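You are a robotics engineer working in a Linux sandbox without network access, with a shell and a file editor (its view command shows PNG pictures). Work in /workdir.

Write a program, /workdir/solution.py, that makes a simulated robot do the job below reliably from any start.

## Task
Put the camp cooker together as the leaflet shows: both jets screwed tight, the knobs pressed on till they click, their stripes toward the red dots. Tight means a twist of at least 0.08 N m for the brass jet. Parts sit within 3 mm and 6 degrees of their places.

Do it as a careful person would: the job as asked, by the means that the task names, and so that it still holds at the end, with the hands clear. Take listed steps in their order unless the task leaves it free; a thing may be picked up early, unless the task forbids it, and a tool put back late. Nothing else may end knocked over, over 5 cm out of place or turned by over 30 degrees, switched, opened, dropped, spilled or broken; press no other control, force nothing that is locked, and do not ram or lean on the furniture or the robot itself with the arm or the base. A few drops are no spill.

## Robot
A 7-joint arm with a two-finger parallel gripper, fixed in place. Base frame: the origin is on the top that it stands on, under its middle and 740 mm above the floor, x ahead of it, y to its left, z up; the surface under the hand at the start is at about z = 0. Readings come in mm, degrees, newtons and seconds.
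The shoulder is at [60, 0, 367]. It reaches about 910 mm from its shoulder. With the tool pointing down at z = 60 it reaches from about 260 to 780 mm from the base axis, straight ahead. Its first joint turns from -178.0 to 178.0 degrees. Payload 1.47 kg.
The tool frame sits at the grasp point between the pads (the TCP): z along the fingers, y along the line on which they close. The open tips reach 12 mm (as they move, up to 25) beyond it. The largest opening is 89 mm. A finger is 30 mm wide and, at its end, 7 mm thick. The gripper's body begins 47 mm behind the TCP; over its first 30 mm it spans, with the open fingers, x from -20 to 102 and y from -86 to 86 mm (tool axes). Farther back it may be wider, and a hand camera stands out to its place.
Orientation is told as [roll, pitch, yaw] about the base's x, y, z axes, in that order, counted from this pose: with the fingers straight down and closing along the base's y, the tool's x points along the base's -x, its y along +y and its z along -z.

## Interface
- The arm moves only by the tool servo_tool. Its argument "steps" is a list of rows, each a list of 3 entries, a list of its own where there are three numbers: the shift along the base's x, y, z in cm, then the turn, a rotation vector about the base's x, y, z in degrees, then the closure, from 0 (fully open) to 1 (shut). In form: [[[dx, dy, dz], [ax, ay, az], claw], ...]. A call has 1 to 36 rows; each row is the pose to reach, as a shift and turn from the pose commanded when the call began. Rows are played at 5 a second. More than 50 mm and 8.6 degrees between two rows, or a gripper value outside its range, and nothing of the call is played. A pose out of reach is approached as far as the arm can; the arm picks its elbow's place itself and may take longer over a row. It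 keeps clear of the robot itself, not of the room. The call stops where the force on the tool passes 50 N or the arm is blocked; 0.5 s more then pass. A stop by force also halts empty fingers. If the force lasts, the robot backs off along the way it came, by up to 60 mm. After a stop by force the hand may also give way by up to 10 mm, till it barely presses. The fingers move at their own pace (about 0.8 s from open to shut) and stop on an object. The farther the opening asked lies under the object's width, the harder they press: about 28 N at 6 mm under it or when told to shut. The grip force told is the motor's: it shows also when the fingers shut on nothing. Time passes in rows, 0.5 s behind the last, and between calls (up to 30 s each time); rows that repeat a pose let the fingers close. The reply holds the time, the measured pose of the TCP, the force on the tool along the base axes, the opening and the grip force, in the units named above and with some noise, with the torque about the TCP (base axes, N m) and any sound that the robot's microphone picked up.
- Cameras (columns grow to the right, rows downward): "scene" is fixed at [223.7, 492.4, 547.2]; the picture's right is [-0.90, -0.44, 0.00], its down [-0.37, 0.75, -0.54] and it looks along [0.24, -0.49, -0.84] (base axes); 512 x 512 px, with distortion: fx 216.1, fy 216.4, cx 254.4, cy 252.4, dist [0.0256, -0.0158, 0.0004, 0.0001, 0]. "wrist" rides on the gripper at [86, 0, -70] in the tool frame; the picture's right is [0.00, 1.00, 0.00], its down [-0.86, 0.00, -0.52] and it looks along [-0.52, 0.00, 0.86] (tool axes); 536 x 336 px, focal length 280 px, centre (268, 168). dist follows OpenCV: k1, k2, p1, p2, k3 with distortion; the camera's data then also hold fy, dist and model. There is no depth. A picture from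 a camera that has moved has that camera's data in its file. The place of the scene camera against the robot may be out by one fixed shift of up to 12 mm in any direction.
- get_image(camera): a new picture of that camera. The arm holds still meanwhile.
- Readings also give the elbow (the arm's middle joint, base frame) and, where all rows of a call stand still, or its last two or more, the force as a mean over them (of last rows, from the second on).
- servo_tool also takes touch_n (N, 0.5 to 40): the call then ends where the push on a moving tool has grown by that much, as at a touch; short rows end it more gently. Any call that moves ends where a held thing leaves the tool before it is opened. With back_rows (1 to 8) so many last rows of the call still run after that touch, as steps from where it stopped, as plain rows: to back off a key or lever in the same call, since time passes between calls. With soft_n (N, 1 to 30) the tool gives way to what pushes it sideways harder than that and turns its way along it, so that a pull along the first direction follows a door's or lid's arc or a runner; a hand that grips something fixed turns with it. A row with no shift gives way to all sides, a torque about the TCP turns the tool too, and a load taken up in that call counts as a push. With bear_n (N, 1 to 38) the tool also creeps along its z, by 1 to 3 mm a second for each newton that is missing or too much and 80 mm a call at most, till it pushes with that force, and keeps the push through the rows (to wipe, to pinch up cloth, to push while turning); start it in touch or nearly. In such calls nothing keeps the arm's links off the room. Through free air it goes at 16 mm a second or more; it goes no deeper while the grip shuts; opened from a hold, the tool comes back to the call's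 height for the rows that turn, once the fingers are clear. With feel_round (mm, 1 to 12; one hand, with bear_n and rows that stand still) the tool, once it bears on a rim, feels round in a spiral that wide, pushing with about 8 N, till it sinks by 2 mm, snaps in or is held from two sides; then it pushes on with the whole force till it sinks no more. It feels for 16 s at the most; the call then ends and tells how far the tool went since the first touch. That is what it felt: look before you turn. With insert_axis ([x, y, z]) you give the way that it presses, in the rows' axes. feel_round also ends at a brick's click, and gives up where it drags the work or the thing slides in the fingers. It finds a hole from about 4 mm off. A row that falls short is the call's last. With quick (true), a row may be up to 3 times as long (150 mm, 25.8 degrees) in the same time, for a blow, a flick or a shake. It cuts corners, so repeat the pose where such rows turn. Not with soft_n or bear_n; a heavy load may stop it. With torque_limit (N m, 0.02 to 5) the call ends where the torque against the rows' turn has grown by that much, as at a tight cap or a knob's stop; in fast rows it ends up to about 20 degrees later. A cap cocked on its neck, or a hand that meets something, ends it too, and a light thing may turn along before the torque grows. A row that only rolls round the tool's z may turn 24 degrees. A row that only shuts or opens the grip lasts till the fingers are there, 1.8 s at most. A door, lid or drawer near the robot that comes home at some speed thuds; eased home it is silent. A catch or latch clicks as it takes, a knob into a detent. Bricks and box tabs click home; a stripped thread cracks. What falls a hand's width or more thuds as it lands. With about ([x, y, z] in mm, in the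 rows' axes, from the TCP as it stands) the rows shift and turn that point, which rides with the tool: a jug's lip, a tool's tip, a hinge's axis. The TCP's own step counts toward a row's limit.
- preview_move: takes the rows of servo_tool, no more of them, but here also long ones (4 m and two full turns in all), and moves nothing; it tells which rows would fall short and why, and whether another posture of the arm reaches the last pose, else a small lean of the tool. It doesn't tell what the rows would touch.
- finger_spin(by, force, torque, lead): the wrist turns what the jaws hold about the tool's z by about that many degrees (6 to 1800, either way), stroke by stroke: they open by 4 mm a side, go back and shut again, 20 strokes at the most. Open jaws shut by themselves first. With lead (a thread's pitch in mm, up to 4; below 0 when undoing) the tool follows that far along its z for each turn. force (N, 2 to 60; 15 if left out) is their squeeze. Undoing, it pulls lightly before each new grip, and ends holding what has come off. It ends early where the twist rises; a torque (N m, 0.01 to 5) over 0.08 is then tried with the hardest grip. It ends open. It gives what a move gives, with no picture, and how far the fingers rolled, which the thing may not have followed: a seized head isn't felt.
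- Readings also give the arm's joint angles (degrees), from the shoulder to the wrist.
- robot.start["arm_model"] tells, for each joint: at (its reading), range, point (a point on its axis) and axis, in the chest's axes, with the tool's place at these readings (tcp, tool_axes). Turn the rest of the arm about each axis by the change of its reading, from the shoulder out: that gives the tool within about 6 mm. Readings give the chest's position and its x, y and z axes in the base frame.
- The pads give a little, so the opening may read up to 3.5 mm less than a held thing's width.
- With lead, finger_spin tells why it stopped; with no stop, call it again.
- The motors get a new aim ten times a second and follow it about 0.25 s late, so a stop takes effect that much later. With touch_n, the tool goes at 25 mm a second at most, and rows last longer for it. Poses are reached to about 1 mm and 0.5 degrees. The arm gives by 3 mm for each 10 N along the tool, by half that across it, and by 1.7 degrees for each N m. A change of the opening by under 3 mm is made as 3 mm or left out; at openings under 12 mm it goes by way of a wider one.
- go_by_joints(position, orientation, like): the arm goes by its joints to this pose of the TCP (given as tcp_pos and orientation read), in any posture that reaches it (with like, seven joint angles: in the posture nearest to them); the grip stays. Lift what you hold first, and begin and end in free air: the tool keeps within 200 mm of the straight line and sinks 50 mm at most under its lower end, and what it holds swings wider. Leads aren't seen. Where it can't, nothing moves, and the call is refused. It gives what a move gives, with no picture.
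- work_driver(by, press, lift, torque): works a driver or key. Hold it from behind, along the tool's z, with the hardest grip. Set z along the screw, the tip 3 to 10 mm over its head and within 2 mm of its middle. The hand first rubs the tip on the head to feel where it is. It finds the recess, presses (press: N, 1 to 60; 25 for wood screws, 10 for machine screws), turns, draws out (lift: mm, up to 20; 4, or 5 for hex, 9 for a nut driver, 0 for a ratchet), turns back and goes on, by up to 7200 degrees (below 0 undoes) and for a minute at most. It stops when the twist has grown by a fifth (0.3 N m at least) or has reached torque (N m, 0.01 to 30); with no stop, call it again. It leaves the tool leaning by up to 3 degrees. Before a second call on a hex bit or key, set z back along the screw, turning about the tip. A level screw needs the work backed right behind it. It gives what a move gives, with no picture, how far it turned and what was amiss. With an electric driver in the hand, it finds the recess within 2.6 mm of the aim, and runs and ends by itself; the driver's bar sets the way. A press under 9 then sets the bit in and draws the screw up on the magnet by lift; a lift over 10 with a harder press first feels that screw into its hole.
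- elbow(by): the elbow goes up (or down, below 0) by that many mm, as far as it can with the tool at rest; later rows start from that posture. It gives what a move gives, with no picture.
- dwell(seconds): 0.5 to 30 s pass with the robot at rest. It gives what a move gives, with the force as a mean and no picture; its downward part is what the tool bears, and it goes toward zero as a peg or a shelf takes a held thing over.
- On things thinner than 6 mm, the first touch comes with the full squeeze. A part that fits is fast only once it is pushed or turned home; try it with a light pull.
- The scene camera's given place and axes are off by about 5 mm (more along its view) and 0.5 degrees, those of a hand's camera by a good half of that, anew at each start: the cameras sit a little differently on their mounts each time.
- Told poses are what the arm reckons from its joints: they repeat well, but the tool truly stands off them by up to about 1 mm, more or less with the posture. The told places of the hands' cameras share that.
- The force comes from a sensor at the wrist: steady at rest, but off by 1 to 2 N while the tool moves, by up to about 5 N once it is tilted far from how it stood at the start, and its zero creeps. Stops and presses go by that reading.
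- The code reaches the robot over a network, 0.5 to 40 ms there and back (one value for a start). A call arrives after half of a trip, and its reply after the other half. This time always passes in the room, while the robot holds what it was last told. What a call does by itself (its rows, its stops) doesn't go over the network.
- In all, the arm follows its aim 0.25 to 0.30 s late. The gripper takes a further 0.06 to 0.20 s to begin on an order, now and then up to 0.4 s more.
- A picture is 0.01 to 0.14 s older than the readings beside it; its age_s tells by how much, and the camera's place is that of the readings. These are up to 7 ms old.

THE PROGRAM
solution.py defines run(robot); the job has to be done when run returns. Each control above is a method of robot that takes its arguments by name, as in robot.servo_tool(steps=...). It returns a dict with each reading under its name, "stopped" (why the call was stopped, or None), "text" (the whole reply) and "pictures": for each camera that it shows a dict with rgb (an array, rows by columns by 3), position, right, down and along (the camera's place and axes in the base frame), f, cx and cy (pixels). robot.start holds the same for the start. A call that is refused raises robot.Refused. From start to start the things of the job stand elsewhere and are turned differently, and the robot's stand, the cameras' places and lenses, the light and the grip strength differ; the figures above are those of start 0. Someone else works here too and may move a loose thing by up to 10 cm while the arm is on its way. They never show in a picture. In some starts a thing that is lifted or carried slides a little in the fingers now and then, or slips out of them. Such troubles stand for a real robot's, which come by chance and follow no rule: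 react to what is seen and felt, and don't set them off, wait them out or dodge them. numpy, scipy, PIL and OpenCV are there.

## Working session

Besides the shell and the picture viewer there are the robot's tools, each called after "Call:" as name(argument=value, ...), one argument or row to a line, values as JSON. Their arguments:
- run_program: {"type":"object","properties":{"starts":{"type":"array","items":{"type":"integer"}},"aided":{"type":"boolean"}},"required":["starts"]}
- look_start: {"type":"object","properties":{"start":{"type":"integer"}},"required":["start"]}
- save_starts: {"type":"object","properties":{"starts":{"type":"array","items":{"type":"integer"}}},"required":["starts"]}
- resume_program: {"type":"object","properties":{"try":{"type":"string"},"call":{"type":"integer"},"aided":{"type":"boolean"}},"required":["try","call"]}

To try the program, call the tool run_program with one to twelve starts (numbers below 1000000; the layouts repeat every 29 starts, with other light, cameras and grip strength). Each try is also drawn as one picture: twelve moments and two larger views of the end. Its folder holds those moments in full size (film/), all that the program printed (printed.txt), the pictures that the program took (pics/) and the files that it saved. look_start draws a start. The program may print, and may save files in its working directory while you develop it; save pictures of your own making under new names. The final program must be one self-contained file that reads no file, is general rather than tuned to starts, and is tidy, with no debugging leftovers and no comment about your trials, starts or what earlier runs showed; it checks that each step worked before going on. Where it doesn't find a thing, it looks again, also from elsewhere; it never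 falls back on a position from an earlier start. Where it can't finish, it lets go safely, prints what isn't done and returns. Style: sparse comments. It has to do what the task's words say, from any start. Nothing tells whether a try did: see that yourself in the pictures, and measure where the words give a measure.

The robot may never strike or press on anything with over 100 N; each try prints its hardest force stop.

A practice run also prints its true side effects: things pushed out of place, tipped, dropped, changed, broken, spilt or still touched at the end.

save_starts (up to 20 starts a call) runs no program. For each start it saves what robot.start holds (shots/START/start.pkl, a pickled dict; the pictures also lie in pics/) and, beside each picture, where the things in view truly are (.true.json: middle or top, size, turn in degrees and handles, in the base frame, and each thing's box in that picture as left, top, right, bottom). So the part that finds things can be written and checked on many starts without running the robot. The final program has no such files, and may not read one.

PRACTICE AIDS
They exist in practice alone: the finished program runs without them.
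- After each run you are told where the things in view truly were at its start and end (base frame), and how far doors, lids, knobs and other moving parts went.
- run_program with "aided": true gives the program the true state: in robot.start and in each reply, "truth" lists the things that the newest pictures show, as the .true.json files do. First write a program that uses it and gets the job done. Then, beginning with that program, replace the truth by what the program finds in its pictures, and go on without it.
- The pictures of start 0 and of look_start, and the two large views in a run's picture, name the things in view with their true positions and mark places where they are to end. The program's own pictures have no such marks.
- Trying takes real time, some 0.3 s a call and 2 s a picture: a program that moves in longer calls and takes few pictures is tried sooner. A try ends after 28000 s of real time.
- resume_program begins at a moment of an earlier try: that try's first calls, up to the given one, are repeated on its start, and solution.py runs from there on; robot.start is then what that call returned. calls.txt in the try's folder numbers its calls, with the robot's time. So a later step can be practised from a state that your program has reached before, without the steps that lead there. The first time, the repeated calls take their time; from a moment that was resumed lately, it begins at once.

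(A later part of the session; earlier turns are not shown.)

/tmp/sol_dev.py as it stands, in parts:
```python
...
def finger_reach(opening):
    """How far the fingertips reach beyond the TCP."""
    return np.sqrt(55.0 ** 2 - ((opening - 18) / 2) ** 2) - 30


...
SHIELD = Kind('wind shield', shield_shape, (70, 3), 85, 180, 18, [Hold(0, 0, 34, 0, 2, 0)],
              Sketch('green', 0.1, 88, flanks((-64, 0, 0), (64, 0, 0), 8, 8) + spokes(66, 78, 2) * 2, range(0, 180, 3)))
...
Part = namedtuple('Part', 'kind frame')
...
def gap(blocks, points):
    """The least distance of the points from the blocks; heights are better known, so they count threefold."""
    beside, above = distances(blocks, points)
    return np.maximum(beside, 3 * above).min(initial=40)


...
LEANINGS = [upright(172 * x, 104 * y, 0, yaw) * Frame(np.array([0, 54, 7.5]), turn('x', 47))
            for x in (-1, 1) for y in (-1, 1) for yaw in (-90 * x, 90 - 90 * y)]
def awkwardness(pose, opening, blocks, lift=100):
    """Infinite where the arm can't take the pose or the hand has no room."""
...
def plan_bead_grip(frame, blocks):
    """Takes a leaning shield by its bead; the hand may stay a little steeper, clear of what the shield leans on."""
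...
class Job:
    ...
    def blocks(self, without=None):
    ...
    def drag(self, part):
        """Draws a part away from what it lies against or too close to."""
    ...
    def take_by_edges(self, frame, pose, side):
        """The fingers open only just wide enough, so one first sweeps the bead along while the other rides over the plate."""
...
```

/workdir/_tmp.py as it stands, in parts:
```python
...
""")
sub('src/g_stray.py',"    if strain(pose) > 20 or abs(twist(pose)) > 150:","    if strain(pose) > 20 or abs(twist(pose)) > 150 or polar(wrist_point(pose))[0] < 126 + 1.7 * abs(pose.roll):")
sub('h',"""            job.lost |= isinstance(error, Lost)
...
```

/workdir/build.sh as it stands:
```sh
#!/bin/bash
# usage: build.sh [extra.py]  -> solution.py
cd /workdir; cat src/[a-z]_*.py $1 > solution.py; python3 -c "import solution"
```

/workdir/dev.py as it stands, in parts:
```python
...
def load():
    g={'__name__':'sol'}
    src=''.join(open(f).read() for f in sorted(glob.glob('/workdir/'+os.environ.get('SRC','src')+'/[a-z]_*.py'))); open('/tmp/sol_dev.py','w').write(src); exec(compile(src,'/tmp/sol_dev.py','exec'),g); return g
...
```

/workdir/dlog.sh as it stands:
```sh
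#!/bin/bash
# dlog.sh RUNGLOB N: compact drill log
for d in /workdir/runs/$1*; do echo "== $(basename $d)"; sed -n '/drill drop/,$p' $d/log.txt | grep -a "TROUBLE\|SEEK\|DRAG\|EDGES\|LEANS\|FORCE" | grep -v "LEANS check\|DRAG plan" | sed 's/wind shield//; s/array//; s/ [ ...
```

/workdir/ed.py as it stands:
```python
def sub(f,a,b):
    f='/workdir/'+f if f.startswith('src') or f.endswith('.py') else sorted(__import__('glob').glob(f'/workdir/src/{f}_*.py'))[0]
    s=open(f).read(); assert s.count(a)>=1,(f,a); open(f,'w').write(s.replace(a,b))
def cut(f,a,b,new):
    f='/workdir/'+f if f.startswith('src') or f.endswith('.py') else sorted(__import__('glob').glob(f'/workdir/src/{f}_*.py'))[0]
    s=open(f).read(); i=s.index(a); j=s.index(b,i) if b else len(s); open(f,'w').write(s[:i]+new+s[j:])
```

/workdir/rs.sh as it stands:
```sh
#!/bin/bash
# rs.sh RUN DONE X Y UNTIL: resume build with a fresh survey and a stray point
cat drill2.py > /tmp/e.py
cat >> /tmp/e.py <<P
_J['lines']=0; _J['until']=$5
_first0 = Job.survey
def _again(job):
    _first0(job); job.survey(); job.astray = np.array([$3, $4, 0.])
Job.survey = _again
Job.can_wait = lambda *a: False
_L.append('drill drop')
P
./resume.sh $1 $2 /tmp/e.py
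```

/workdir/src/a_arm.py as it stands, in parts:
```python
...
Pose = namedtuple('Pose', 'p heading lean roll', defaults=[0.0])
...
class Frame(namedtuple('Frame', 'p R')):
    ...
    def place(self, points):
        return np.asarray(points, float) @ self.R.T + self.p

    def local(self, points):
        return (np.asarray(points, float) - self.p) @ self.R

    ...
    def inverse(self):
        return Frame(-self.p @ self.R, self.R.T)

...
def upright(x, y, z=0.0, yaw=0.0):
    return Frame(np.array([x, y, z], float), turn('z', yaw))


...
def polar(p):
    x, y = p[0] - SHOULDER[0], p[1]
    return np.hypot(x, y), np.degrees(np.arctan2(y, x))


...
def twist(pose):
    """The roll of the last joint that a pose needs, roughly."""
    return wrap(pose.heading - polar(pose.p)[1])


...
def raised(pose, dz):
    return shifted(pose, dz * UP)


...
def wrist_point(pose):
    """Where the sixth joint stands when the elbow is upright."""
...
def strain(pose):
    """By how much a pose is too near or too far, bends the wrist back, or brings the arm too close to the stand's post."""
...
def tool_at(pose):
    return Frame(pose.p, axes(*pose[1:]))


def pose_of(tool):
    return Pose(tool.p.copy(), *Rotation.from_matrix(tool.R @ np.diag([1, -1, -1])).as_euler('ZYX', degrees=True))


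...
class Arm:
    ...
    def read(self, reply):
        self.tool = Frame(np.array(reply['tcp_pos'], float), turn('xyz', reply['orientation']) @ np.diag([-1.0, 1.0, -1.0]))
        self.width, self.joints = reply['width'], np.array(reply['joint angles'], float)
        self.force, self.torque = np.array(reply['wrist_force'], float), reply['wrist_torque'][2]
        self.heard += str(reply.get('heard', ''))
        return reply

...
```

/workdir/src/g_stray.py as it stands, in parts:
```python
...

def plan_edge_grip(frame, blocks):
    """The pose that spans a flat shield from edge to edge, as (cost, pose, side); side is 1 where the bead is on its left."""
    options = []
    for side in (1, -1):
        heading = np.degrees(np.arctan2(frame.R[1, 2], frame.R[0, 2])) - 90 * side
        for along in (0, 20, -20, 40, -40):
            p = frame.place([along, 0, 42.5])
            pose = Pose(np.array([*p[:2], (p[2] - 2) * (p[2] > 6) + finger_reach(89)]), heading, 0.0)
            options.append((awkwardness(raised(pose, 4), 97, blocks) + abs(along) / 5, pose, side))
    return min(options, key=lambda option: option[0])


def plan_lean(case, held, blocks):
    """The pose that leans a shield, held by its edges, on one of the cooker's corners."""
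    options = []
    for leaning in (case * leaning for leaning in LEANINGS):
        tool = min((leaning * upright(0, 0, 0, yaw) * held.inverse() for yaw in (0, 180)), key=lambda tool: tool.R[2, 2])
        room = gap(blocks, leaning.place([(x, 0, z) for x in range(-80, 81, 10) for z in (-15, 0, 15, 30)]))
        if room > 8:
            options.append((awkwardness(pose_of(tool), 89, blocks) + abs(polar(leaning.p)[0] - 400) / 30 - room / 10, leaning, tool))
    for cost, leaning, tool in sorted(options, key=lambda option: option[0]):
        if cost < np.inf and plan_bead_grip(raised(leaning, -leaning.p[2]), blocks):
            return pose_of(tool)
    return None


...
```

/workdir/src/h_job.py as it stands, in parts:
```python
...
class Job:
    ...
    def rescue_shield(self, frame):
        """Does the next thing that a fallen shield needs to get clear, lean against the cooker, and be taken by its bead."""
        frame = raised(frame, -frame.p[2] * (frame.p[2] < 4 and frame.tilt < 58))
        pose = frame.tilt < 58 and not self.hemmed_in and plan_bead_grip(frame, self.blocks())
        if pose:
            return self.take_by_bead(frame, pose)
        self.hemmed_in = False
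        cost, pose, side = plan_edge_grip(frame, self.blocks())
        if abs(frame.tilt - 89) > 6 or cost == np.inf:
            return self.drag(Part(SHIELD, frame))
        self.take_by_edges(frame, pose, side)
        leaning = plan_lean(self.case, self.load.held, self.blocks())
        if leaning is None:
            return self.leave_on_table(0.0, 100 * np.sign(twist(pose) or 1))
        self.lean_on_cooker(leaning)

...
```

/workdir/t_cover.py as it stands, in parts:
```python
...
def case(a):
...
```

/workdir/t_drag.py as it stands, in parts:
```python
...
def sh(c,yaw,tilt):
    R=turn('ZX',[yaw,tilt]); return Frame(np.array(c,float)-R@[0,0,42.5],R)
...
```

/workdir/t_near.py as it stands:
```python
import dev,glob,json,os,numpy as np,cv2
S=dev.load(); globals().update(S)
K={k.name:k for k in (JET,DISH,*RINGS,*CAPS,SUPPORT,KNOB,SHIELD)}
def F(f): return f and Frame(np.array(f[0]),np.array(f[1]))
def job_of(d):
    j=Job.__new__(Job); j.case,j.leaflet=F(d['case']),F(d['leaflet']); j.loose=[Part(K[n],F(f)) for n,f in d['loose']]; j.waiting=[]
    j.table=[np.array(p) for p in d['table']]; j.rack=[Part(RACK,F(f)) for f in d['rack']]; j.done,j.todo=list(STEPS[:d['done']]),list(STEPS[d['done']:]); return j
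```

```bash
cd /workdir && cat ed.py && cat t_drag.py | head -20 && cat drill2.py && cat resume.sh && grep -n "def route" -A45 src/g_room.py && grep -n "def clear_height" -A14 src/g_room.py
```

```text
def sub(f,a,b):
    f='/workdir/'+f if f.startswith('src') or f.endswith('.py') else sorted(__import__('glob').glob(f'/workdir/src/{f}_*.py'))[0]
    s=open(f).read(); assert s.count(a)>=1,(f,a); open(f,'w').write(s.replace(a,b))
def cut(f,a,b,new):
    f='/workdir/'+f if f.startswith('src') or f.endswith('.py') else sorted(__import__('glob').glob(f'/workdir/src/{f}_*.py'))[0]
    s=open(f).read(); i=s.index(a); j=s.index(b,i) if b else len(s); open(f,'w').write(s[:i]+new+s[j:])
exec(open('t_near.py').read())
import time
np.set_printoptions(precision=0,suppress=True)
def sh(c,yaw,tilt):
    R=turn('ZX',[yaw,tilt]); return Frame(np.array(c,float)-R@[0,0,42.5],R)
for r,k,c,dy,t in ((55,'580',(466,-45,2),0,89),(55,'580',(479,112,2),0,89),(53,'486',(272,411,2),0,89),(53,'486',(272,411,2),180,89),(85,'497',(354,360,30),90,46),(55,'437',(441,153,30),0,46),(53,'688',(58,504,2),90,89),(51,'480',(271,453,2),90,89)):
    j=job_of(json.load(open(f'runs/112_start{r}/snap.json'))[k])
    f=sh(c,j.case.yaw+dy,t); print(r,'at',j.case.local(c),end=' ')
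    for _ in range(4):
        t0=time.time()
        if t>80 and plan_edge_grip(f,j.blocks())[0]<np.inf: print('EDGE',end=''); break
        try: pose,way=plan_drag(Part(SHIELD,f),j.blocks()); print('way',way@j.case.R,pose.lean,'%.1fs'%(time.time()-t0),gap(j.blocks(),f.place(SHIELD.points)*[1,1,0]+way).round(),end=' | '); f=shifted(f,way)
        except Trouble as e: print(e,end=''); break
        if t<80: break
    print()
# drill: the first carry of each listed step is dropped somewhere on its way by opening the fingers
import random as _rd
_DROP = {}
_travel = Job.travel
def _drop(job, goal):
    k = len(job.done)
    if not job.load or k not in _DROP or goal.p[2] < 70 or job.load.width > 3 and k > 11: return _travel(job, goal)
    rng = _rd.Random(int(job.case.p[0]) + k); lo, hi, *to = _DROP.pop(k)
    if to: goal = Pose(np.array(to[:3], float), polar(to)[1] + to[3], 0.0)
    arm, glide = job.arm, job.arm.glide
    def part_way(way, step):
        n = max(2, int(len(way) * rng.uniform(lo, hi))); glide(way[:max(n - 3, 1)], step)
        rows = [r for a, b in zip([arm.pose] + way[max(n - 3, 1):n + 1], way[max(n - 3, 1):n + 1]) for r in straight(a, b, step)][:6] or [arm.pose]
        claw = max(1 - (arm.width + (30 if job.load.kind is SHIELD else 12)) / 89, 0)
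        steps = [[((tool_at(q).p - arm.aim.p) / 10).tolist(), Rotation.from_matrix(tool_at(q).R @ arm.aim.R.T).as_rotvec(degrees=True).tolist(),
                  1.0 if i < len(rows) - 3 else claw] for i, q in enumerate(rows)]
        arm.read(arm.robot.servo_tool(steps=steps)); arm.aim = arm.tool; arm.play([arm.pose] * 3); job.load = job.load._replace(width=200)
        raise Trouble('drill drop %s %.2f at %s' % (job.load.kind.name, n / len(way), arm.tool.place(job.load.held.p)))
    arm.glide = part_way
    try: _travel(job, goal)
    finally: del arm.glide
Job.travel = _drop
_adv = Job.advance
def _capped(job):
    _J['tries'] = _J.get('tries', 0) + 1 if _J.get('left') == len(job.todo) else 0; _J['left'] = len(job.todo)
    if _J['tries'] > 9 or len(job.done) >= _J.get('until', 99): job.todo.clear(); return
    _adv(job)
Job.advance = _capped
_TOPPLE = {}
_travel2 = Job.travel
def _topple(job, goal):
    k = len(job.done)
    if not job.load or k not in _TOPPLE: return _travel2(job, goal)
    roll, z = _TOPPLE.pop(k); arm = job.arm
    spot = free_spots(job.table, job.blocks())[0][1]
    over = Pose(spot + 130 * UP, polar(spot)[1], 0.0); _travel(job, over)
    arm.line(over._replace(roll=roll)); arm.line(Pose(spot + z * UP, over.heading, 0.0, roll))
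    at = arm.tool.place(job.load.held.p); arm.jaws(arm.width + 25); arm.line(raised(arm.pose, 60)); arm.line(over)
    job.astray, job.load = at, None
    raise Trouble('drill topple at %s' % at)
Job.travel = _topple
_SLIDE = {}
_grip = Job.grip
def _slid(job, plan):
    _grip(job, plan); k = len(job.done)
    if k in _SLIDE:
        s, arm = _SLIDE.pop(k), job.arm; top = arm.pose
        arm.line(raised(top, -26), 6); arm.jaws(16); arm.line(raised(top, s - 26), 6); arm.jaws(0); arm.play([arm.pose]); _log('LEANS slid', s, arm.width)
        arm.line(raised(top, max(0, s - 26)), 6)
Job.grip = _slid
_cl = Job.check_load
def _cl2(job, view):
    before = job.load.held; _cl(job, view); _log('LEANS check', (job.load.held.p - before.p), job.arm.width)
Job.check_load = _cl2
_ASKEW = set()
_cl3 = Job.check_load
def _cl4(job, view):
    if len(job.done) in _ASKEW: _ASKEW.remove(len(job.done)); raise Trouble('drill askew')
    _cl3(job, view)
Job.check_load = _cl4
#!/bin/bash
# resume.sh RUN DONE [extra.py]: builds solution.py that goes on from the step DONE of RUN; prints the call number
python3 - "$1" "$2" <<'P'
import json,sys
S=json.load(open(f'/workdir/runs/{sys.argv[1]}/snap.json')); n=min(int(k) for k,v in S.items() if v['done']==int(sys.argv[2]))
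open('/tmp/r.py','w').write(open('/workdir/dbg.py').read()+'\n_restore(%r)\n_J["n"]=%d\n'%(S[str(n)],n)); print('call',n)
P
[ -n "$3" ] && cat "$3" >> /tmp/r.py
/workdir/build.sh /tmp/r.py
181:def route(start, goal, centre, points, blocks, gait):
182-    """Poses that take the hand's points from start to goal, following the height of what lies under the centre's track."""
183-    a, b = (tool_at(q).place(centre) for q in (start, goal))
184-    curve = track(a, b, blocks, gait.berth, gait.care)
185-    along = np.cumsum([0, *np.linalg.norm(np.diff(curve, axis=0), axis=1) + 1e-6])
186-    first, last = (np.array([twist(q) + polar(q.p)[1] - polar(p)[1], q.lean, q.roll]) for q, p in ((start, a), (goal, b)))
187-    times = np.linspace(0, 1, int(max(1.2 * along[-1] / gait.step, np.linalg.norm(last - first) / 7)) + 2)
188-    poses = []
189-    for t in times:
190-        p = np.array([*(np.interp(t * along[-1], along, c) for c in curve.T), gait.floor])
191-        angles = first + t * (last - first) + [polar(p)[1], 0, 0]
192-        poses.append(Pose(p - axes(*angles) @ centre, *angles))
193-    heights = np.array([clear_height(q, points, blocks, gait) for q in poses])
194-    heights[[0, -1]] = np.maximum(heights[[0, -1]], [start.p[2], goal.p[2]])
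195-    apart = np.abs(np.subtract.outer(*[np.arange(len(times))] * 2))
196-    heights = (heights - 0.9 * gait.step * np.maximum(apart - 1, 0)).max(1)
197-    way = [eased(raised(q, z - q.p[2])) for q, z in zip(poses, heights)]
198-    return rise(start, heights[0]) + way[1:] + rise(goal, heights[-1])[::-1] + [goal, goal]
150:def clear_height(pose, points, blocks, gait):
151-    """The least height at which the points are clear of the table and of all blocks near by."""
152-    for limit in (-np.inf, 0):
153-        placed = tool_at(eased(pose)).place(points)
154-        beside, above = distances(blocks, placed)
155-        need = gait.over - above[beside < 0.6 * gait.step]
156-        pose = raised(pose, need.max(initial=max(gait.floor - placed[:, 2].min(), limit)))
157-    return pose.p[2]
158-
159-
160-def track(a, b, blocks, margin, care):
161-    """A smooth curve over the table from a to b; the more care, the farther it goes round things."""
162-    xs, ys = np.arange(40, 760, 10), np.arange(-720, 720, 10)
163-    local = np.array([(x, y, 0) for x in xs for y in ys], float)
164-    cells = facing((polar(a)[1] + polar(b)[1]) / 2).place(local)
```

```bash
cd /workdir && cat > t_corner2.py <<'E'
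exec(open('t_drag.py').read().split('for r,k')[0])
import time
for p in sorted(glob.glob('runs/098_start57/snap.json')+glob.glob('runs/098_start79/snap.json')):
    SS=json.load(open(p)); print(p)
    ds=[v for v in SS.values() if v['done']==15]
    j=job_of(ds[0]); B=j.blocks(); print(j.case.p.round(), round(j.case.yaw), j.leaflet and j.case.local(j.leaflet.p).round(), [j.case.local(r.frame.p).round() for r in j.rack][:4])
    for side in (1,-1):
        f=sh((400,0,2),0,-89*side); held=tool_at(Pose(np.array([400,0,finger_reach(89)+.8]),0,0.)).inverse()*f
        for l in LEANINGS:
            leaning=j.case*l
            tool = min((leaning * upright(0, 0, 0, yaw) * held.inverse() for yaw in (0, 180)), key=lambda tool: tool.R[2, 2])
            room = gap(B, leaning.place([(x, 0, z) for x in range(-80, 81, 10) for z in (-15, 0, 15, 30)]))
            q=pose_of(tool); t=time.time()
            bg=plan_bead_grip(raised(leaning, -leaning.p[2]), B)
            print(side,l.p[:2].round(),'room',round(room),'strain',round(strain(q)),'tw',round(twist(q)),'wr',round(polar(wrist_point(q))[0]),'awk',round(awkwardness(q,89,B),1),'bead',bg is not None,round(time.time()-t,2))
E
python3 t_corner2.py
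```

```text
runs/098_start57/snap.json
[293. 106.   0.] -91 [ -4. 189.  -0.] [array([-289.,  163.,    6.]), array([-314.,  129.,    6.]), array([-340.,   96.,    6.]), array([-366.,   62.,    6.])]
1 [-226. -104.] room 32 strain 0 tw 112 wr 435 awk 1.6 bead False 0.52
1 [-172. -158.] room -12 strain 1 tw -161 wr 213 awk inf bead True 1.59
1 [-226.  104.] room -5 strain 0 tw 137 wr 519 awk inf bead True 1.5
1 [-172.  158.] room -12 strain 0 tw 53 wr 540 awk inf bead True 1.59
1 [ 226. -104.] room -30 strain 0 tw 36 wr 229 awk 0.2 bead False 0.44
1 [ 172. -158.] room -15 strain 113 tw -57 wr 33 awk inf bead True 2.04
1 [226. 104.] room -2 strain 0 tw 16 wr 356 awk 3.3 bead True 1.0
1 [172. 158.] room 13 strain 0 tw 100 wr 479 awk inf bead True 0.42
-1 [-226. -104.] room 32 strain 0 tw -68 wr 435 awk 0.6 bead False 0.52
-1 [-172. -158.] room -12 strain 1 tw 19 wr 213 awk 1.1 bead True 1.59
-1 [-226.  104.] room -5 strain 0 tw -43 wr 519 awk inf bead True 1.51
-1 [-172.  158.] room -12 strain 0 tw -127 wr 540 awk inf bead True 1.59
-1 [ 226. -104.] room -30 strain 0 tw -144 wr 229 awk 19.8 bead False 0.44
-1 [ 172. -158.] room -15 strain 113 tw 123 wr 33 awk inf bead True 2.05
-1 [226. 104.] room -2 strain 0 tw -164 wr 356 awk inf bead True 1.0
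-1 [172. 158.] room 13 strain 0 tw -80 wr 479 awk inf bead True 0.42
runs/098_start79/snap.json
[279.  18.  -0.] -82 [ 28. 187.   0.] [array([-283.,  181.,    6.]), array([-289.,  139.,    6.]), array([-295.,   98.,    6.]), array([-301.,   57.,    6.])]
1 [-226. -104.] room -18 strain 0 tw 121 wr 315 awk inf bead False 0.36
1 [-172. -158.] room -48 strain 46 tw -152 wr 107 awk inf bead True 1.85
1 [-226.  104.] room -13 strain 0 tw 150 wr 415 awk inf bead True 0.98
1 [-172.  158.] room -16 strain 0 tw 66 wr 484 awk inf bead True 0.81
1 [ 226. -104.] room 32 strain 0 tw 62 wr 339 awk 0.5 bead False 0.35
1 [ 172. -158.] room -13 strain 17 tw -25 wr 129 awk inf bead True 1.12
1 [226. 104.] room -28 strain 0 tw 34 wr 434 awk inf bead True 0.6
1 [172. 158.] room -17 strain 0 tw 118 wr 492 awk inf bead True 0.58
-1 [-226. -104.] room -18 strain 0 tw -59 wr 315 awk inf bead False 0.22
-1 [-172. -158.] room -48 strain 46 tw 28 wr 107 awk inf bead True 1.11
-1 [-226.  104.] room -13 strain 0 tw -30 wr 415 awk inf bead True 0.58
-1 [-172.  158.] room -16 strain 0 tw -114 wr 484 awk inf bead True 0.48
-1 [ 226. -104.] room 32 strain 0 tw -118 wr 339 awk 1.7 bead False 0.22
-1 [ 172. -158.] room -13 strain 17 tw 155 wr 129 awk inf bead True 1.06
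-1 [226. 104.] room -28 strain 0 tw -146 wr 434 awk 6.0 bead True 0.61
-1 [172. 158.] room -17 strain 0 tw -62 wr 492 awk inf bead True 0.86
```

```bash
cd /workdir && ./py <<'E'
from ed import *
cut('src/g_stray.py','def plan_edge_grip','def plan_lean','''def plan_edge_grip(frame, case, blocks):
    """The pose that spans a flat shield from edge to edge, and its side: 1 where the bead is on its left."""
    best = np.inf, None
    for side in (1, -1):
        heading, options = np.degrees(np.arctan2(frame.R[1, 2], frame.R[0, 2])) - 90 * side, []
        for along in (0, 20, -20, 40, -40):
            p = frame.place([along, 0, 42.5])
            pose = Pose(np.array([*p[:2], (p[2] - 2) * (p[2] > 6) + finger_reach(89)]), heading, 0.0)
            options.append((awkwardness(raised(pose, 4), 97, blocks) + abs(along) / 5, pose))
        cost, pose = min(options, key=lambda option: option[0])
        if cost < best[0]:
            cost += 50 * (plan_lean(case, tool_at(pose).inverse() * frame, blocks) is None)
            best = min(best, (cost, (pose, side)), key=lambda option: option[0])
    return best[1]


''')
sub('h','''        cost, pose, side = plan_edge_grip(frame, self.blocks())
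        if abs(frame.tilt - 89) > 6 or cost == np.inf:
            return self.drag(Part(SHIELD, frame))
        self.take_by_edges(frame, pose, side)
''','''        grip = abs(frame.tilt - 89) < 6 and plan_edge_grip(frame, self.case, self.blocks())
        if not grip:
            return self.drag(Part(SHIELD, frame))
        self.take_by_edges(frame, *grip)
''')
sub('h',"100 * np.sign(twist(pose) or 1))","100 * np.sign(twist(self.arm.pose) or 1))")
E
grep -n "plan_edge_grip\|take_by_edges\|lean_on" dbg.py drill2.py; cat dbg.py | head -120
./rs.sh 112_start55 14 466 -45 15
```

```text
dbg.py:89:_wrap(Job, 'take_by_edges', before=lambda job, f, pose, side: _log('EDGES', side, '%.0f' % twist(pose)))
dbg.py:90:_wrap(Job, 'lean_on_cooker', lambda r, job, q: _log('LEANS', job.case.local(q.p).round(), np.round([twist(q), *q[2:]])))


# ======== development log (not part of the final file)
np.set_printoptions(precision=1, suppress=True, linewidth=200)
import pickle as _pk, traceback as _tb, time as _time
_J = {}
_L = []
def _log(*a): _L.append(' '.join(map(str, ('[%d #%d %.0fs]' % (_J.get('n', 0), _J.get('pic', 0), _J.get('t', 0)), *a))))
def _wrap(cls, name, after=None, before=None):
    f = getattr(cls, name) if isinstance(cls, type) else cls[name]
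    def g(*a, **k):
        if before: before(*a, **k)
        r = f(*a, **k)
        if after: after(r, *a, **k)
        return r
    setattr(cls, name, g) if isinstance(cls, type) else cls.__setitem__(name, g)
class _R:
    Refused = None
    def __init__(s, r): s.r = r; s.start = r.start; s.Refused = r.Refused
    def __getattr__(s, name):
        def call(**k):
            _J['n'] = _J.get('n', 0) + 1
            o = getattr(s.r, name)(**k); _J['t'] = o.get('t', _J.get('t', 0))
            if name == 'get_image': _J['pic'] = _J.get('pic', 0) + 1
            if 'truth' in o: _J['truth'] = o['truth']
            if 'joint angles' in o: _J['last'] = o
            st = o.get('stopped')
            so = [l for l in o['text'].split('\n') if l.startswith('stops so far')]
            if so and so != _J.get('so'): _J['so'] = so; _log('STOP FORCE', so[0][13:], name, (st or '')[:70], o['tcp_pos'], o['joint angles'], o['wrist_force'])
            if name == 'finger_spin': _log('spin', o['tcp_pos'], st and st[:60], o.get('fingers rolled'), o.get('strokes'), o['wrist_torque'], o['width'])
            elif (st and 'changed by as much' not in st and 'sank' not in st) or 'out of reach' in o['text']: _log('STOP', name, st, o['tcp_pos'], o['wrist_force'], o['joint angles'], o['text'][-150:].replace('\n', '|') if not st else '')
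            if 'heard' in o: _log('heard', o['heard'], o['wrist_force'])
            return o
        return call
def _fit_log(r, shape, frame, views, spread, *a, **k):
    if _J.get('fit'):
        d = frame.inverse() * r[0]; ax = views[0].tool.R
        _log('   ', _J['fit'], (r[0].p - frame.p) @ ax, Rotation.from_matrix(r[0].R @ frame.R.T).as_rotvec(degrees=True) @ ax, '%.2f' % r[1])
_wrap(globals(), 'fit', _fit_log)
def _tag(name):
    f = getattr(Job, name)
    def g(*a, **k):
        old = _J.get('fit'); _J['fit'] = name
        try: return f(*a, **k)
        finally: _J['fit'] = old
    setattr(Job, name, g)
for _n in ('grip', 'check_load', 'check_case'): _tag(_n)
def _mute(name):
    f = globals()[name]
    def g(*a, **k):
        old = _J.get('fit'); _J['fit'] = None
        try: return f(*a, **k)
        finally: _J['fit'] = old
    globals()[name] = g
_mute('find_stray'); _mute('find_parts'); _mute('find_case')
def _plan_log(p, job, kind, seat):
    if p.hold is None: return _log('NO PLAN TROUBLE', kind.name, p.part.frame.p)
    a, b = grasp_pose(p.hold, p.part.frame, p.take, p.lean), grasp_pose(p.hold, p.seat, p.leave, p.lean)
    _log(kind.name.upper(), p.part.frame.p[:2], 'cost %.0f lean %d' % (p.cost, p.lean), 'detour' * (p.seat is not seat), *['r%d b%d t%d' % (*polar(q.p), twist(q)) for q in (a, b)])
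_wrap(Job, 'choose', _plan_log)
def _touch_log(r, arm, goal, *a, **k):
    if r: _log('    touch', arm.tool.p - goal.p, arm.force, 'w', arm.width)
_wrap(Arm, 'touch', _touch_log)
_wrap(Job, 'thread', lambda r, job, pose: _log('    felt', (job.arm.tool.p - pose.p) @ turn('z', pose.heading)))
_wrap(Job, 'take', lambda r, job, plan: _log('    width', job.arm.width))
_wrap(Job, 'survey', lambda r, job: _log('SURVEY', len(job.loose), 'of', len(job.todo), job.case.p, '%.1f' % job.case.yaw, job.mount, job.leaflet and job.leaflet.p))
_wrap(Job, '__init__', lambda r, job, robot: _J.update(job=job))
def _trouble(s, *a): Exception.__init__(s, *a); _log('TROUBLE', *a)
Trouble.__init__ = _trouble
_KINDS = {k.name: k for k in (JET, DISH, *RINGS, *CAPS, SUPPORT, KNOB, SHIELD)}
_SNAP = {}
def _f(f): return f and (f.p.tolist(), f.R.tolist())
def _F(f): return f and Frame(np.array(f[0]), np.array(f[1]))
def _snap(job, *a):
    _SNAP[_J.get('n', 0)] = dict(front=job.front.yaw, mount=job.mount.tolist(), case=_f(job.case), leaflet=_f(job.leaflet), loose=[(p.kind.name, _f(p.frame)) for p in job.loose],
        table=[p.tolist() for p in job.table], rack=[_f(f.frame) for f in job.rack], done=len(job.done), claw=job.arm.claw)
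_wrap(Job, 'advance', before=lambda job: job.case and job.astray is None and _snap(job))
_tag('looks_seated')
_wrap(globals(), 'face_tint', lambda r, place, view: _log('FACE %.2f' % r, view.sees(place.place([[(x, 0, z) for x in range(-60, 61, 5)] for z in (44, 118)])).sum(1), place.local(view.camera.p)))
_wrap(Job, 'find_again', lambda r, job, part, view: _log('    again', part.frame.local(r.p), '%.1f' % (r.yaw - part.frame.yaw)))
_wrap(globals(), 'bead_offset', lambda r, place, view: _log('      bead', r, [(place.local(c), t) for c, t in _near(SHIELD, place.p)]))
def _near(kind, p):
    T = sorted([t for t in _J.get('truth', []) if t['name'] == kind.name], key=lambda t: np.linalg.norm(np.array(t['centre']) - p))
    return [(np.array(t['centre']), t['tilt']) for t in T[:1]]
_wrap(Job, 'seek', lambda r, job, kind, *a: _log('SEEK', kind.name, '%.2f' % r[0], *([r[1].place(BODIES[kind].middle), 'tilt %.0f' % r[1].tilt, _near(kind, r[1].p)] if r[1] else [])))
_wrap(globals(), 'plan_regrip', lambda r, *a: _log('REGRIP cost %.0f' % r.cost, *([r.pose.p, 'tw %.0f' % twist(r.pose), r.pose.lean, '->', r.lean, '%.0f' % r.twist] if r.pose else [])))
_wrap(globals(), 'plan_rest', lambda r, *a: _log('  rest', r and (r.p, round(twist(r)))))
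_wrap(Job, 'drag', before=lambda *a: _log('DRAG'))
_wrap(Job, 'take_by_edges', before=lambda job, f, pose, side: _log('EDGES', side, '%.0f' % twist(pose)))
_wrap(Job, 'lean_on_cooker', lambda r, job, q: _log('LEANS', job.case.local(q.p).round(), np.round([twist(q), *q[2:]])))
_wrap(Job, 'take_by_bead', before=lambda job, f, q: _log('LEANS take', job.case.local(f.p).round(), f.local(q.p)[0].round(), np.round([twist(q), *q[2:]])))
def _restore(d):
    survey = Job.survey
    def first(job):
        Job.survey = survey; job.lost = False; job.front = facing(d.get('front', 0))
        job.mount, job.case, job.leaflet = np.r_[d['mount'], 0, 0, 0][:9], _F(d['case']), _F(d['leaflet'])
        job.loose = [Part(_KINDS[n], _F(f)) for n, f in d['loose']]; job.table = [np.array(p) for p in d['table']] + list(job.leaflet.place([(-200, 60, 0), (200, 60, 0)])); job.rack = [Part(RACK, _F(f)) for f in d['rack']]
        job.done, job.todo, job.arm.claw = list(STEPS[:d['done']]), list(STEPS[d['done']:]), d['claw']
    Job.survey = first
_run = run
def run(robot):
    t0 = _time.process_time()
    try: _run(_R(robot))
    except Exception: print(_tb.format_exc()[-600:])
    __import__('json').dump(_SNAP, open('snap.json', 'w'))
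    open('log.txt', 'w').write('\n'.join(_L))
    print('\n'.join([l[:110] for l in _L if any(w in l for w in ('TROUBLE', 'FORCE', 'SURVEY', 'detour', 'SEEK', 'REGRIP', 'DRAG', 'EDGES', 'LEANS'))][:_J.get('lines', 18)]))
    print('END', _J['t'], 'todo', [k.name for k, _ in _J['job'].todo])
    _log('END cpu %.0f' % (_time.process_time() - t0))
_wrap(Arm, 'set_elbow', lambda r, arm, aside: aside > 5 and _log('      elbow %.0f b %.0f' % (aside, polar(arm.tool.p)[1]), _J['j0'], '->', arm.joints), before=lambda arm, aside: _J.update(j0=arm.joints[:3]))
_wrap(globals(), 'bead_shift', lambda r, f, view: _log('    shift %.1f' % r, [f.local(c) for c, t in _near(SHIELD, f.p)]))
_wrap(Job, 'regrip', before=lambda job, plan: _log('LEANS regrip'))
def _untangle_log(arm):
    if arm.cramped or abs(arm.joints[2] - dodge(arm.pose)) > 35 or abs(arm.joints[4]) > 85: _log('DRAG? no, untangle', arm.cramped, arm.joints.round(), arm.tool.p.round())
_wrap(Arm, 'untangle', before=_untangle_log)
_wrap(globals(), 'plan_drag', lambda r, *a: _log('DRAG plan', r[0].p, '%.0f' % twist(r[0]), r[0].lean, r[1]))
_wrap(Job, 'draw_out', lambda r, job, o, a, b: _log('DRAG out', a.p, a.heading, a.lean))
call 580
```

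Call:
resume_program(
  try="112_start55",
  call=704,
  aided=true,
)

```text
start 55: the program ran to its end; ended at 2140 s after 212 calls; force stops 0; side effects: none; picture: runs/118_start55/film.png
truly, at the start (base frame, mm): cooker case middle [305.0, 35.0, 39.0], turned -92.0 degrees; drip dish middle [79.0, 433.0, 7.0], turned 100.0 degrees; large burner ring middle [599.0, -296.0, 17.0], turned -106.0 degrees; large burner cap middle [173.0, -252.0, 8.0], turned -113.0 degrees; pan support middle [116.0, 288.0, 31.0], turned 173.0 degrees; drip dish middle [459.0, -207.0, 7.0], turned -91.0 degrees; small burner ring middle [286.0, -322.0, 17.0], turned 61.0 degrees; small burner cap middle [200.0, -339.0, 8.0], turned -11.0 degrees; pan support middle [442.0, -398.0, 31.0], turned 2.0 degrees; wind shield middle [387.0, 388.0, 49.0], turned -107.0 degrees; wind shield middle [427.0, 375.0, 49.0], turned -107.0 degrees; wind shield middle [468.0, 363.0, 49.0], turned -107.0 degrees; wind shield middle [508.0, 350.0, 49.0], turned -107.0 degrees; brass jet middle [260.0, -184.0, 7.0], turned -126.0 degrees; gas knob middle [205.0, -423.0, 13.0], turned -52.0 degrees; brass jet middle [436.0, -304.0, 7.0], turned -56.0 degrees
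truly, at the end (base frame, mm): cooker case middle [304.0, 35.0, 39.0], turned -92.0 degrees; drip dish middle [319.0, 121.0, 62.0], turned 28.0 degrees; large burner ring middle [319.0, 121.0, 74.0], turned -78.0 degrees; large burner cap middle [319.0, 121.0, 93.0], turned -15.0 degrees; pan support middle [319.0, 121.0, 86.0], turned 88.0 degrees; drip dish middle [314.0, -39.0, 62.0], turned -72.0 degrees; small burner ring middle [314.0, -39.0, 74.0], turned 99.0 degrees; small burner cap middle [314.0, -38.0, 93.0], turned 48.0 degrees; pan support middle [313.0, -39.0, 86.0], turned 88.0 degrees; wind shield middle [317.0, 203.0, 98.0], turned 178.0 degrees; wind shield middle [399.0, 115.0, 98.0], turned -92.0 degrees; wind shield middle [396.0, -38.0, 98.0], turned -92.0 degrees; gas knob middle [225.0, 124.0, 70.0], turned -92.0 degrees; gas knob middle [220.0, -35.0, 70.0], turned -92.0 degrees; cooker leaflet middle [633.0, 7.0, 133.0], turned -94.0 degrees
Trying again: stopped in row 6: the held thing left the tool; the commanded pose is now the measured one

END 2139.6 todo []
```

```bash
cd /workdir; ./dlog.sh 118 50; ls runs/118_start55 runs/118_start55/pics | head -70
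```

```text
== 118_start55
[629 #14] SEEK 1.90 [465 -45 0] tilt 89 [[466 -45 2.], 89]
[629 #14] DRAG
[648 #18] SEEK 2.10 [ 464 -222 0] tilt 88 [[ 465 -223 2.], 89]
[648 #18] EDGES 1 109
[661 #18] TROUBLE stopped in row 6: the held thing left the tool; the commanded pose
[677 #22] SEEK 2.08 [ 466. -222 0] tilt 89 [[ 467 -222 2.], 89]
[677 #22] EDGES 1 110
[695 #22] LEANS [205. 104. 46.] [23. -0. 42.]
[712 #26] SEEK 1.89 [ 407 -159 29] tilt 46 [[ 408 -159 30.], 46]
[712 #26] LEANS take [228. 107. -0.] -45 [ 17. -1. -46.]
[719 #26] LEANS regrip
runs/118_start55:
calls.txt
film
film.png
log.txt
pics
printed.txt
snap.json
solution.py

runs/118_start55/pics:
755_wrist.json
755_wrist.png
760_wrist.json
760_wrist.png
763_wrist.json
763_wrist.png
766_wrist.json
766_wrist.png
769_wrist.json
769_wrist.png
772_wrist.json
772_wrist.png
775_wrist.json
775_wrist.png
778_wrist.json
778_wrist.png
781_wrist.json
781_wrist.png
784_wrist.json
784_wrist.png
787_wrist.json
787_wrist.png
793_wrist.json
793_wrist.png
798_wrist.json
798_wrist.png
802_wrist.json
802_wrist.png
804_wrist.json
804_wrist.png
816_wrist.json
816_wrist.png
818_wrist.json
818_wrist.png
820_wrist.json
820_wrist.png
824_wrist.json
824_wrist.png
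844_wrist.json
844_wrist.png
848_wrist.json
848_wrist.png
850_wrist.json
850_wrist.png
854_wrist.json
854_wrist.png
875_wrist.json
875_wrist.png
883_wrist.json
883_wrist.png
887_wrist.json
887_wrist.png
890_wrist.json
890_wrist.png
905_wrist.json
905_wrist.png
909_wrist.json
909_wrist.png
920_wrist.json
```

View /workdir/runs/118_start55/film.png

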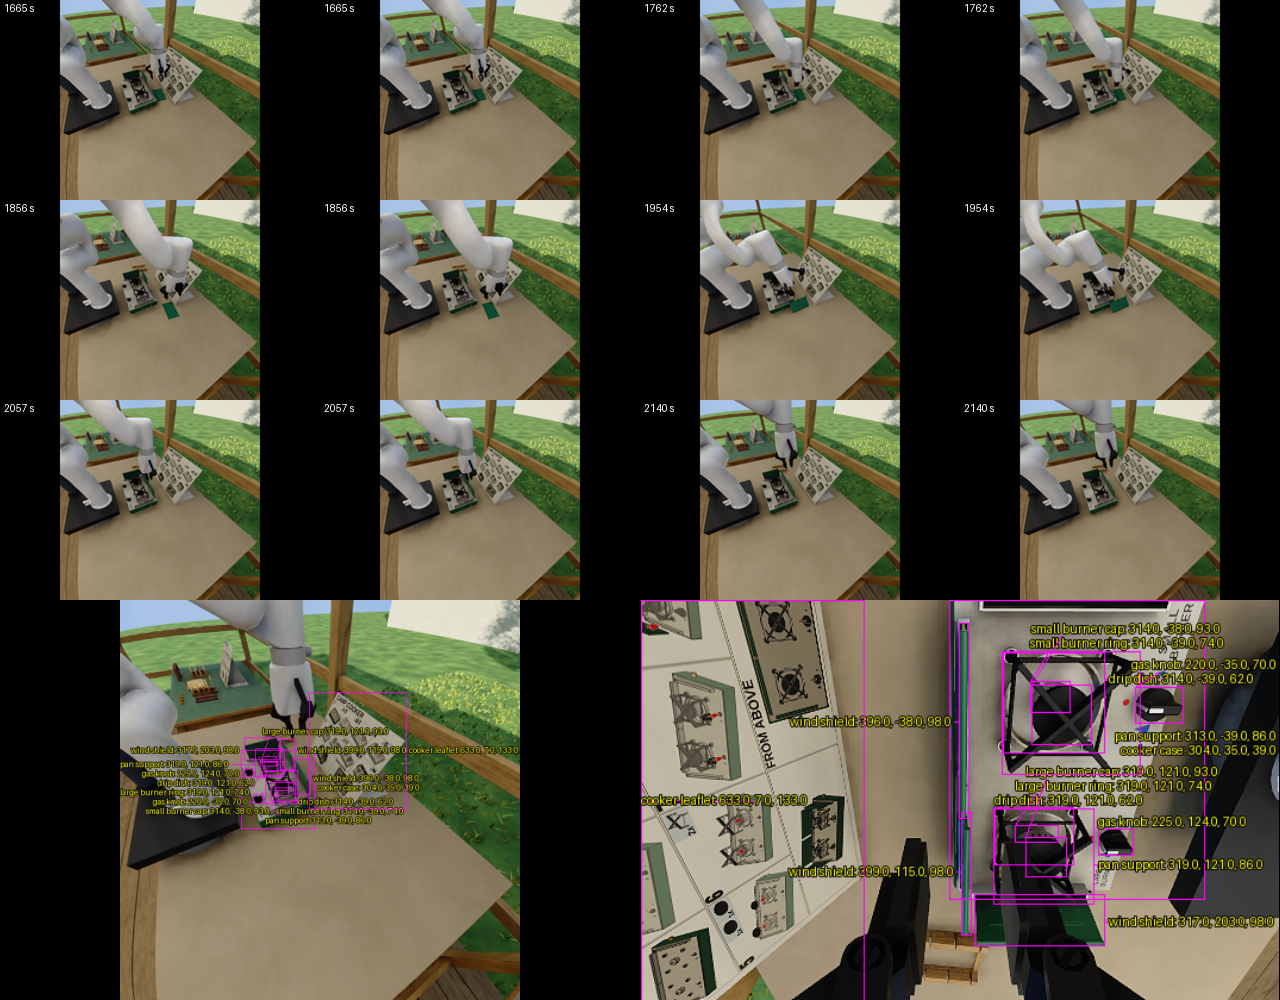

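```bash
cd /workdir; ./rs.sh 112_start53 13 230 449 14
```

```text
call 486
```

Call:
resume_program(
  try="112_start53",
  call=523,
  aided=true,
)

```text
start 53: the program ran to its end; ended at 1616 s after 220 calls; force stops 0; side effects: none; picture: runs/119_start53/film.png
truly, at the start (base frame, mm): cooker case middle [175.0, 301.0, 39.0], turned -43.0 degrees; drip dish middle [-253.0, 417.0, 7.0], turned -132.0 degrees; large burner ring middle [597.0, 333.0, 17.0], turned -40.0 degrees; large burner cap middle [429.0, -17.0, 8.0], turned 39.0 degrees; pan support middle [-122.0, 473.0, 31.0], turned 18.0 degrees; drip dish middle [403.0, 156.0, 7.0], turned 27.0 degrees; small burner ring middle [574.0, 21.0, 17.0], turned -39.0 degrees; small burner cap middle [431.0, -155.0, 8.0], turned 76.0 degrees; pan support middle [514.0, 275.0, 31.0], turned 27.0 degrees; wind shield middle [-7.0, 577.0, 49.0], turned -19.0 degrees; wind shield middle [7.0, 617.0, 49.0], turned -19.0 degrees; wind shield middle [21.0, 656.0, 49.0], turned -19.0 degrees; wind shield middle [34.0, 696.0, 49.0], turned -19.0 degrees; gas knob middle [356.0, 61.0, 13.0], turned -91.0 degrees; gas knob middle [597.0, 201.0, 13.0], turned -18.0 degrees; cooker leaflet middle [348.0, 519.0, 133.0], turned -49.0 degrees
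truly, at the end (base frame, mm): cooker case middle [175.0, 301.0, 39.0], turned -43.0 degrees; drip dish middle [237.0, 260.0, 62.0], turned 170.0 degrees; large burner ring middle [119.0, 369.0, 74.0], turned 0.0 degrees; large burner cap middle [120.0, 369.0, 93.0], turned 117.0 degrees; pan support middle [119.0, 368.0, 86.0], turned -43.0 degrees; drip dish middle [119.0, 370.0, 62.0], turned 67.0 degrees; small burner ring middle [236.0, 259.0, 74.0], turned 10.0 degrees; small burner cap middle [236.0, 260.0, 93.0], turned 156.0 degrees; pan support middle [236.0, 260.0, 86.0], turned 137.0 degrees; wind shield middle [354.0, 332.0, 2.0], turned 136.0 degrees; wind shield middle [0.0, 613.0, 49.0], turned -20.0 degrees; wind shield middle [57.0, 422.0, 98.0], turned -133.0 degrees; wind shield middle [177.0, 426.0, 98.0], turned 137.0 degrees; gas knob middle [55.0, 300.0, 70.0], turned -43.0 degrees; gas knob middle [172.0, 191.0, 70.0], turned -43.0 degrees; cooker leaflet middle [361.0, 528.0, 133.0], turned -46.0 degrees

END 1616.3 todo []
```

```bash
cd /workdir; ./dlog.sh 119 50
```

```text
== 119_start53
[531 #14] SEEK 1.53 [230 448 17] tilt 63 [[230 449 19.], 113]
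[531 #14] DRAG
[552 #18] SEEK 0.95 [351 330 6. ] tilt 84 [[354 332 2.], 89]
[595 #32] SEEK 1.83 [ 58 503 0] tilt 90 [[ 58 504 2.], 89]
[595 #32] DRAG
[614 #36] SEEK 2.09 [-82. 403. 1] tilt 88 [[-82 403 2.], 89]
[614 #36] EDGES -1 -72
[629 #36] LEANS [-204. -124. 45.] [-62. 0. -41.]
[646 #40] SEEK 2.00 [-42 368. 30] tilt 46 [[-43 368 30.], 46]
[646 #40] LEANS take [-228. -104. 0.] -32 [130. -10. -36.]
[654 #40] LEANS regrip
```

```bash
cd /workdir; rm -rf src_bak14; cp -r src src_bak14; (cat dbg.py drill2.py verdict.py; echo "_DROP={13:(.3,1)}; _J['lines']=0") > /tmp/x.py && ./build.sh /tmp/x.py; grep -n "def search" -A32 src/h_job.py; grep -n "def seek" -A22 src/h_job.py
```

```text
190:    def search(self, kind):
191-        """Finds a part that has fallen or gone missing, however it lies; one that stands ready is noted as loose."""
192-        self.arm.jaws(89)
193-        merit, frame, views = (0, None, []) if self.astray is None else self.seek(kind, self.astray)
194-        if merit < 1.25:
195-            _, guess = self.spot(self.look_round(), self.front.place([300, 0, 0]), 800)
196-            if guess:
197-                merit, frame, views = max((merit, frame, views), self.seek(kind, guess.p), key=lambda found: found[0])
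198-        if merit < 0.8:
199-            raise Trouble(f'no {kind.name} was found')
200-        racked = kind is SHIELD and any(np.linalg.norm(frame.p - bay.frame.p) < 45 for bay in self.rack)
201-        self.astray, rest = frame.place(BODIES[kind].middle), RACK_FLOOR * racked
202-        if frame.tilt < 9 and abs(frame.p[2] - rest) < 3.5:
203-            self.loose.append(Part(kind, measure(kind, upright(*frame.p[:2], rest, frame.yaw), views)[0]))
204-            self.astray = None
205-        return frame
206-
207-    # ------------------------------------------------------------ taking a part
208-
209-    def choose(self, kind, seat):
210-        parts = [part for part in self.loose if part.kind is kind]
211-        plans = [plan_seating(part, seat, self.blocks(part)) for part in parts]
212-        if kind is SHIELD and all(plan.hold is None for plan in plans):
213-            plans = [plan_move(part, seat, self.blocks(part), kind.spare_holds, kind.leans) for part in parts]
214-        elif kind is not SHIELD and min(plan.cost for plan in plans) > 2 * DETOUR:
215-            plans += [plan_detour(part, seat, self.blocks(part), self.table) for part in parts]
216-        return min(plans, key=lambda plan: plan.cost)
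217-
218-    def approach(self, kind, seat):
219-        """Stands over a part of the kind, and returns a plan that fits where the part is seen now."""
220-        for _ in range(4):
221-            plan = self.choose(kind, seat)
222-            if plan.hold is None:
180:    def seek(self, kind, point):
181-        """Looks closely round a point, and again where the part seems to lie; returns (merit, frame, views)."""
182-        for reach in (210, 40):
183-            views = self.look_at(point * [1, 1, 0] + (ground(self.case, point) + 10) * UP)
184-            merit, frame = self.spot(views, point, reach)
185-            point, before = frame.place(BODIES[kind].middle) if frame else point, point
186-            if np.linalg.norm((point - before)[:2]) < 45:
187-                break
188-        return merit, frame, views
189-
190-    def search(self, kind):
191-        """Finds a part that has fallen or gone missing, however it lies; one that stands ready is noted as loose."""
192-        self.arm.jaws(89)
193-        merit, frame, views = (0, None, []) if self.astray is None else self.seek(kind, self.astray)
194-        if merit < 1.25:
195-            _, guess = self.spot(self.look_round(), self.front.place([300, 0, 0]), 800)
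196-            if guess:
197-                merit, frame, views = max((merit, frame, views), self.seek(kind, guess.p), key=lambda found: found[0])
198-        if merit < 0.8:
199-            raise Trouble(f'no {kind.name} was found')
200-        racked = kind is SHIELD and any(np.linalg.norm(frame.p - bay.frame.p) < 45 for bay in self.rack)
201-        self.astray, rest = frame.place(BODIES[kind].middle), RACK_FLOOR * racked
202-        if frame.tilt < 9 and abs(frame.p[2] - rest) < 3.5:
```

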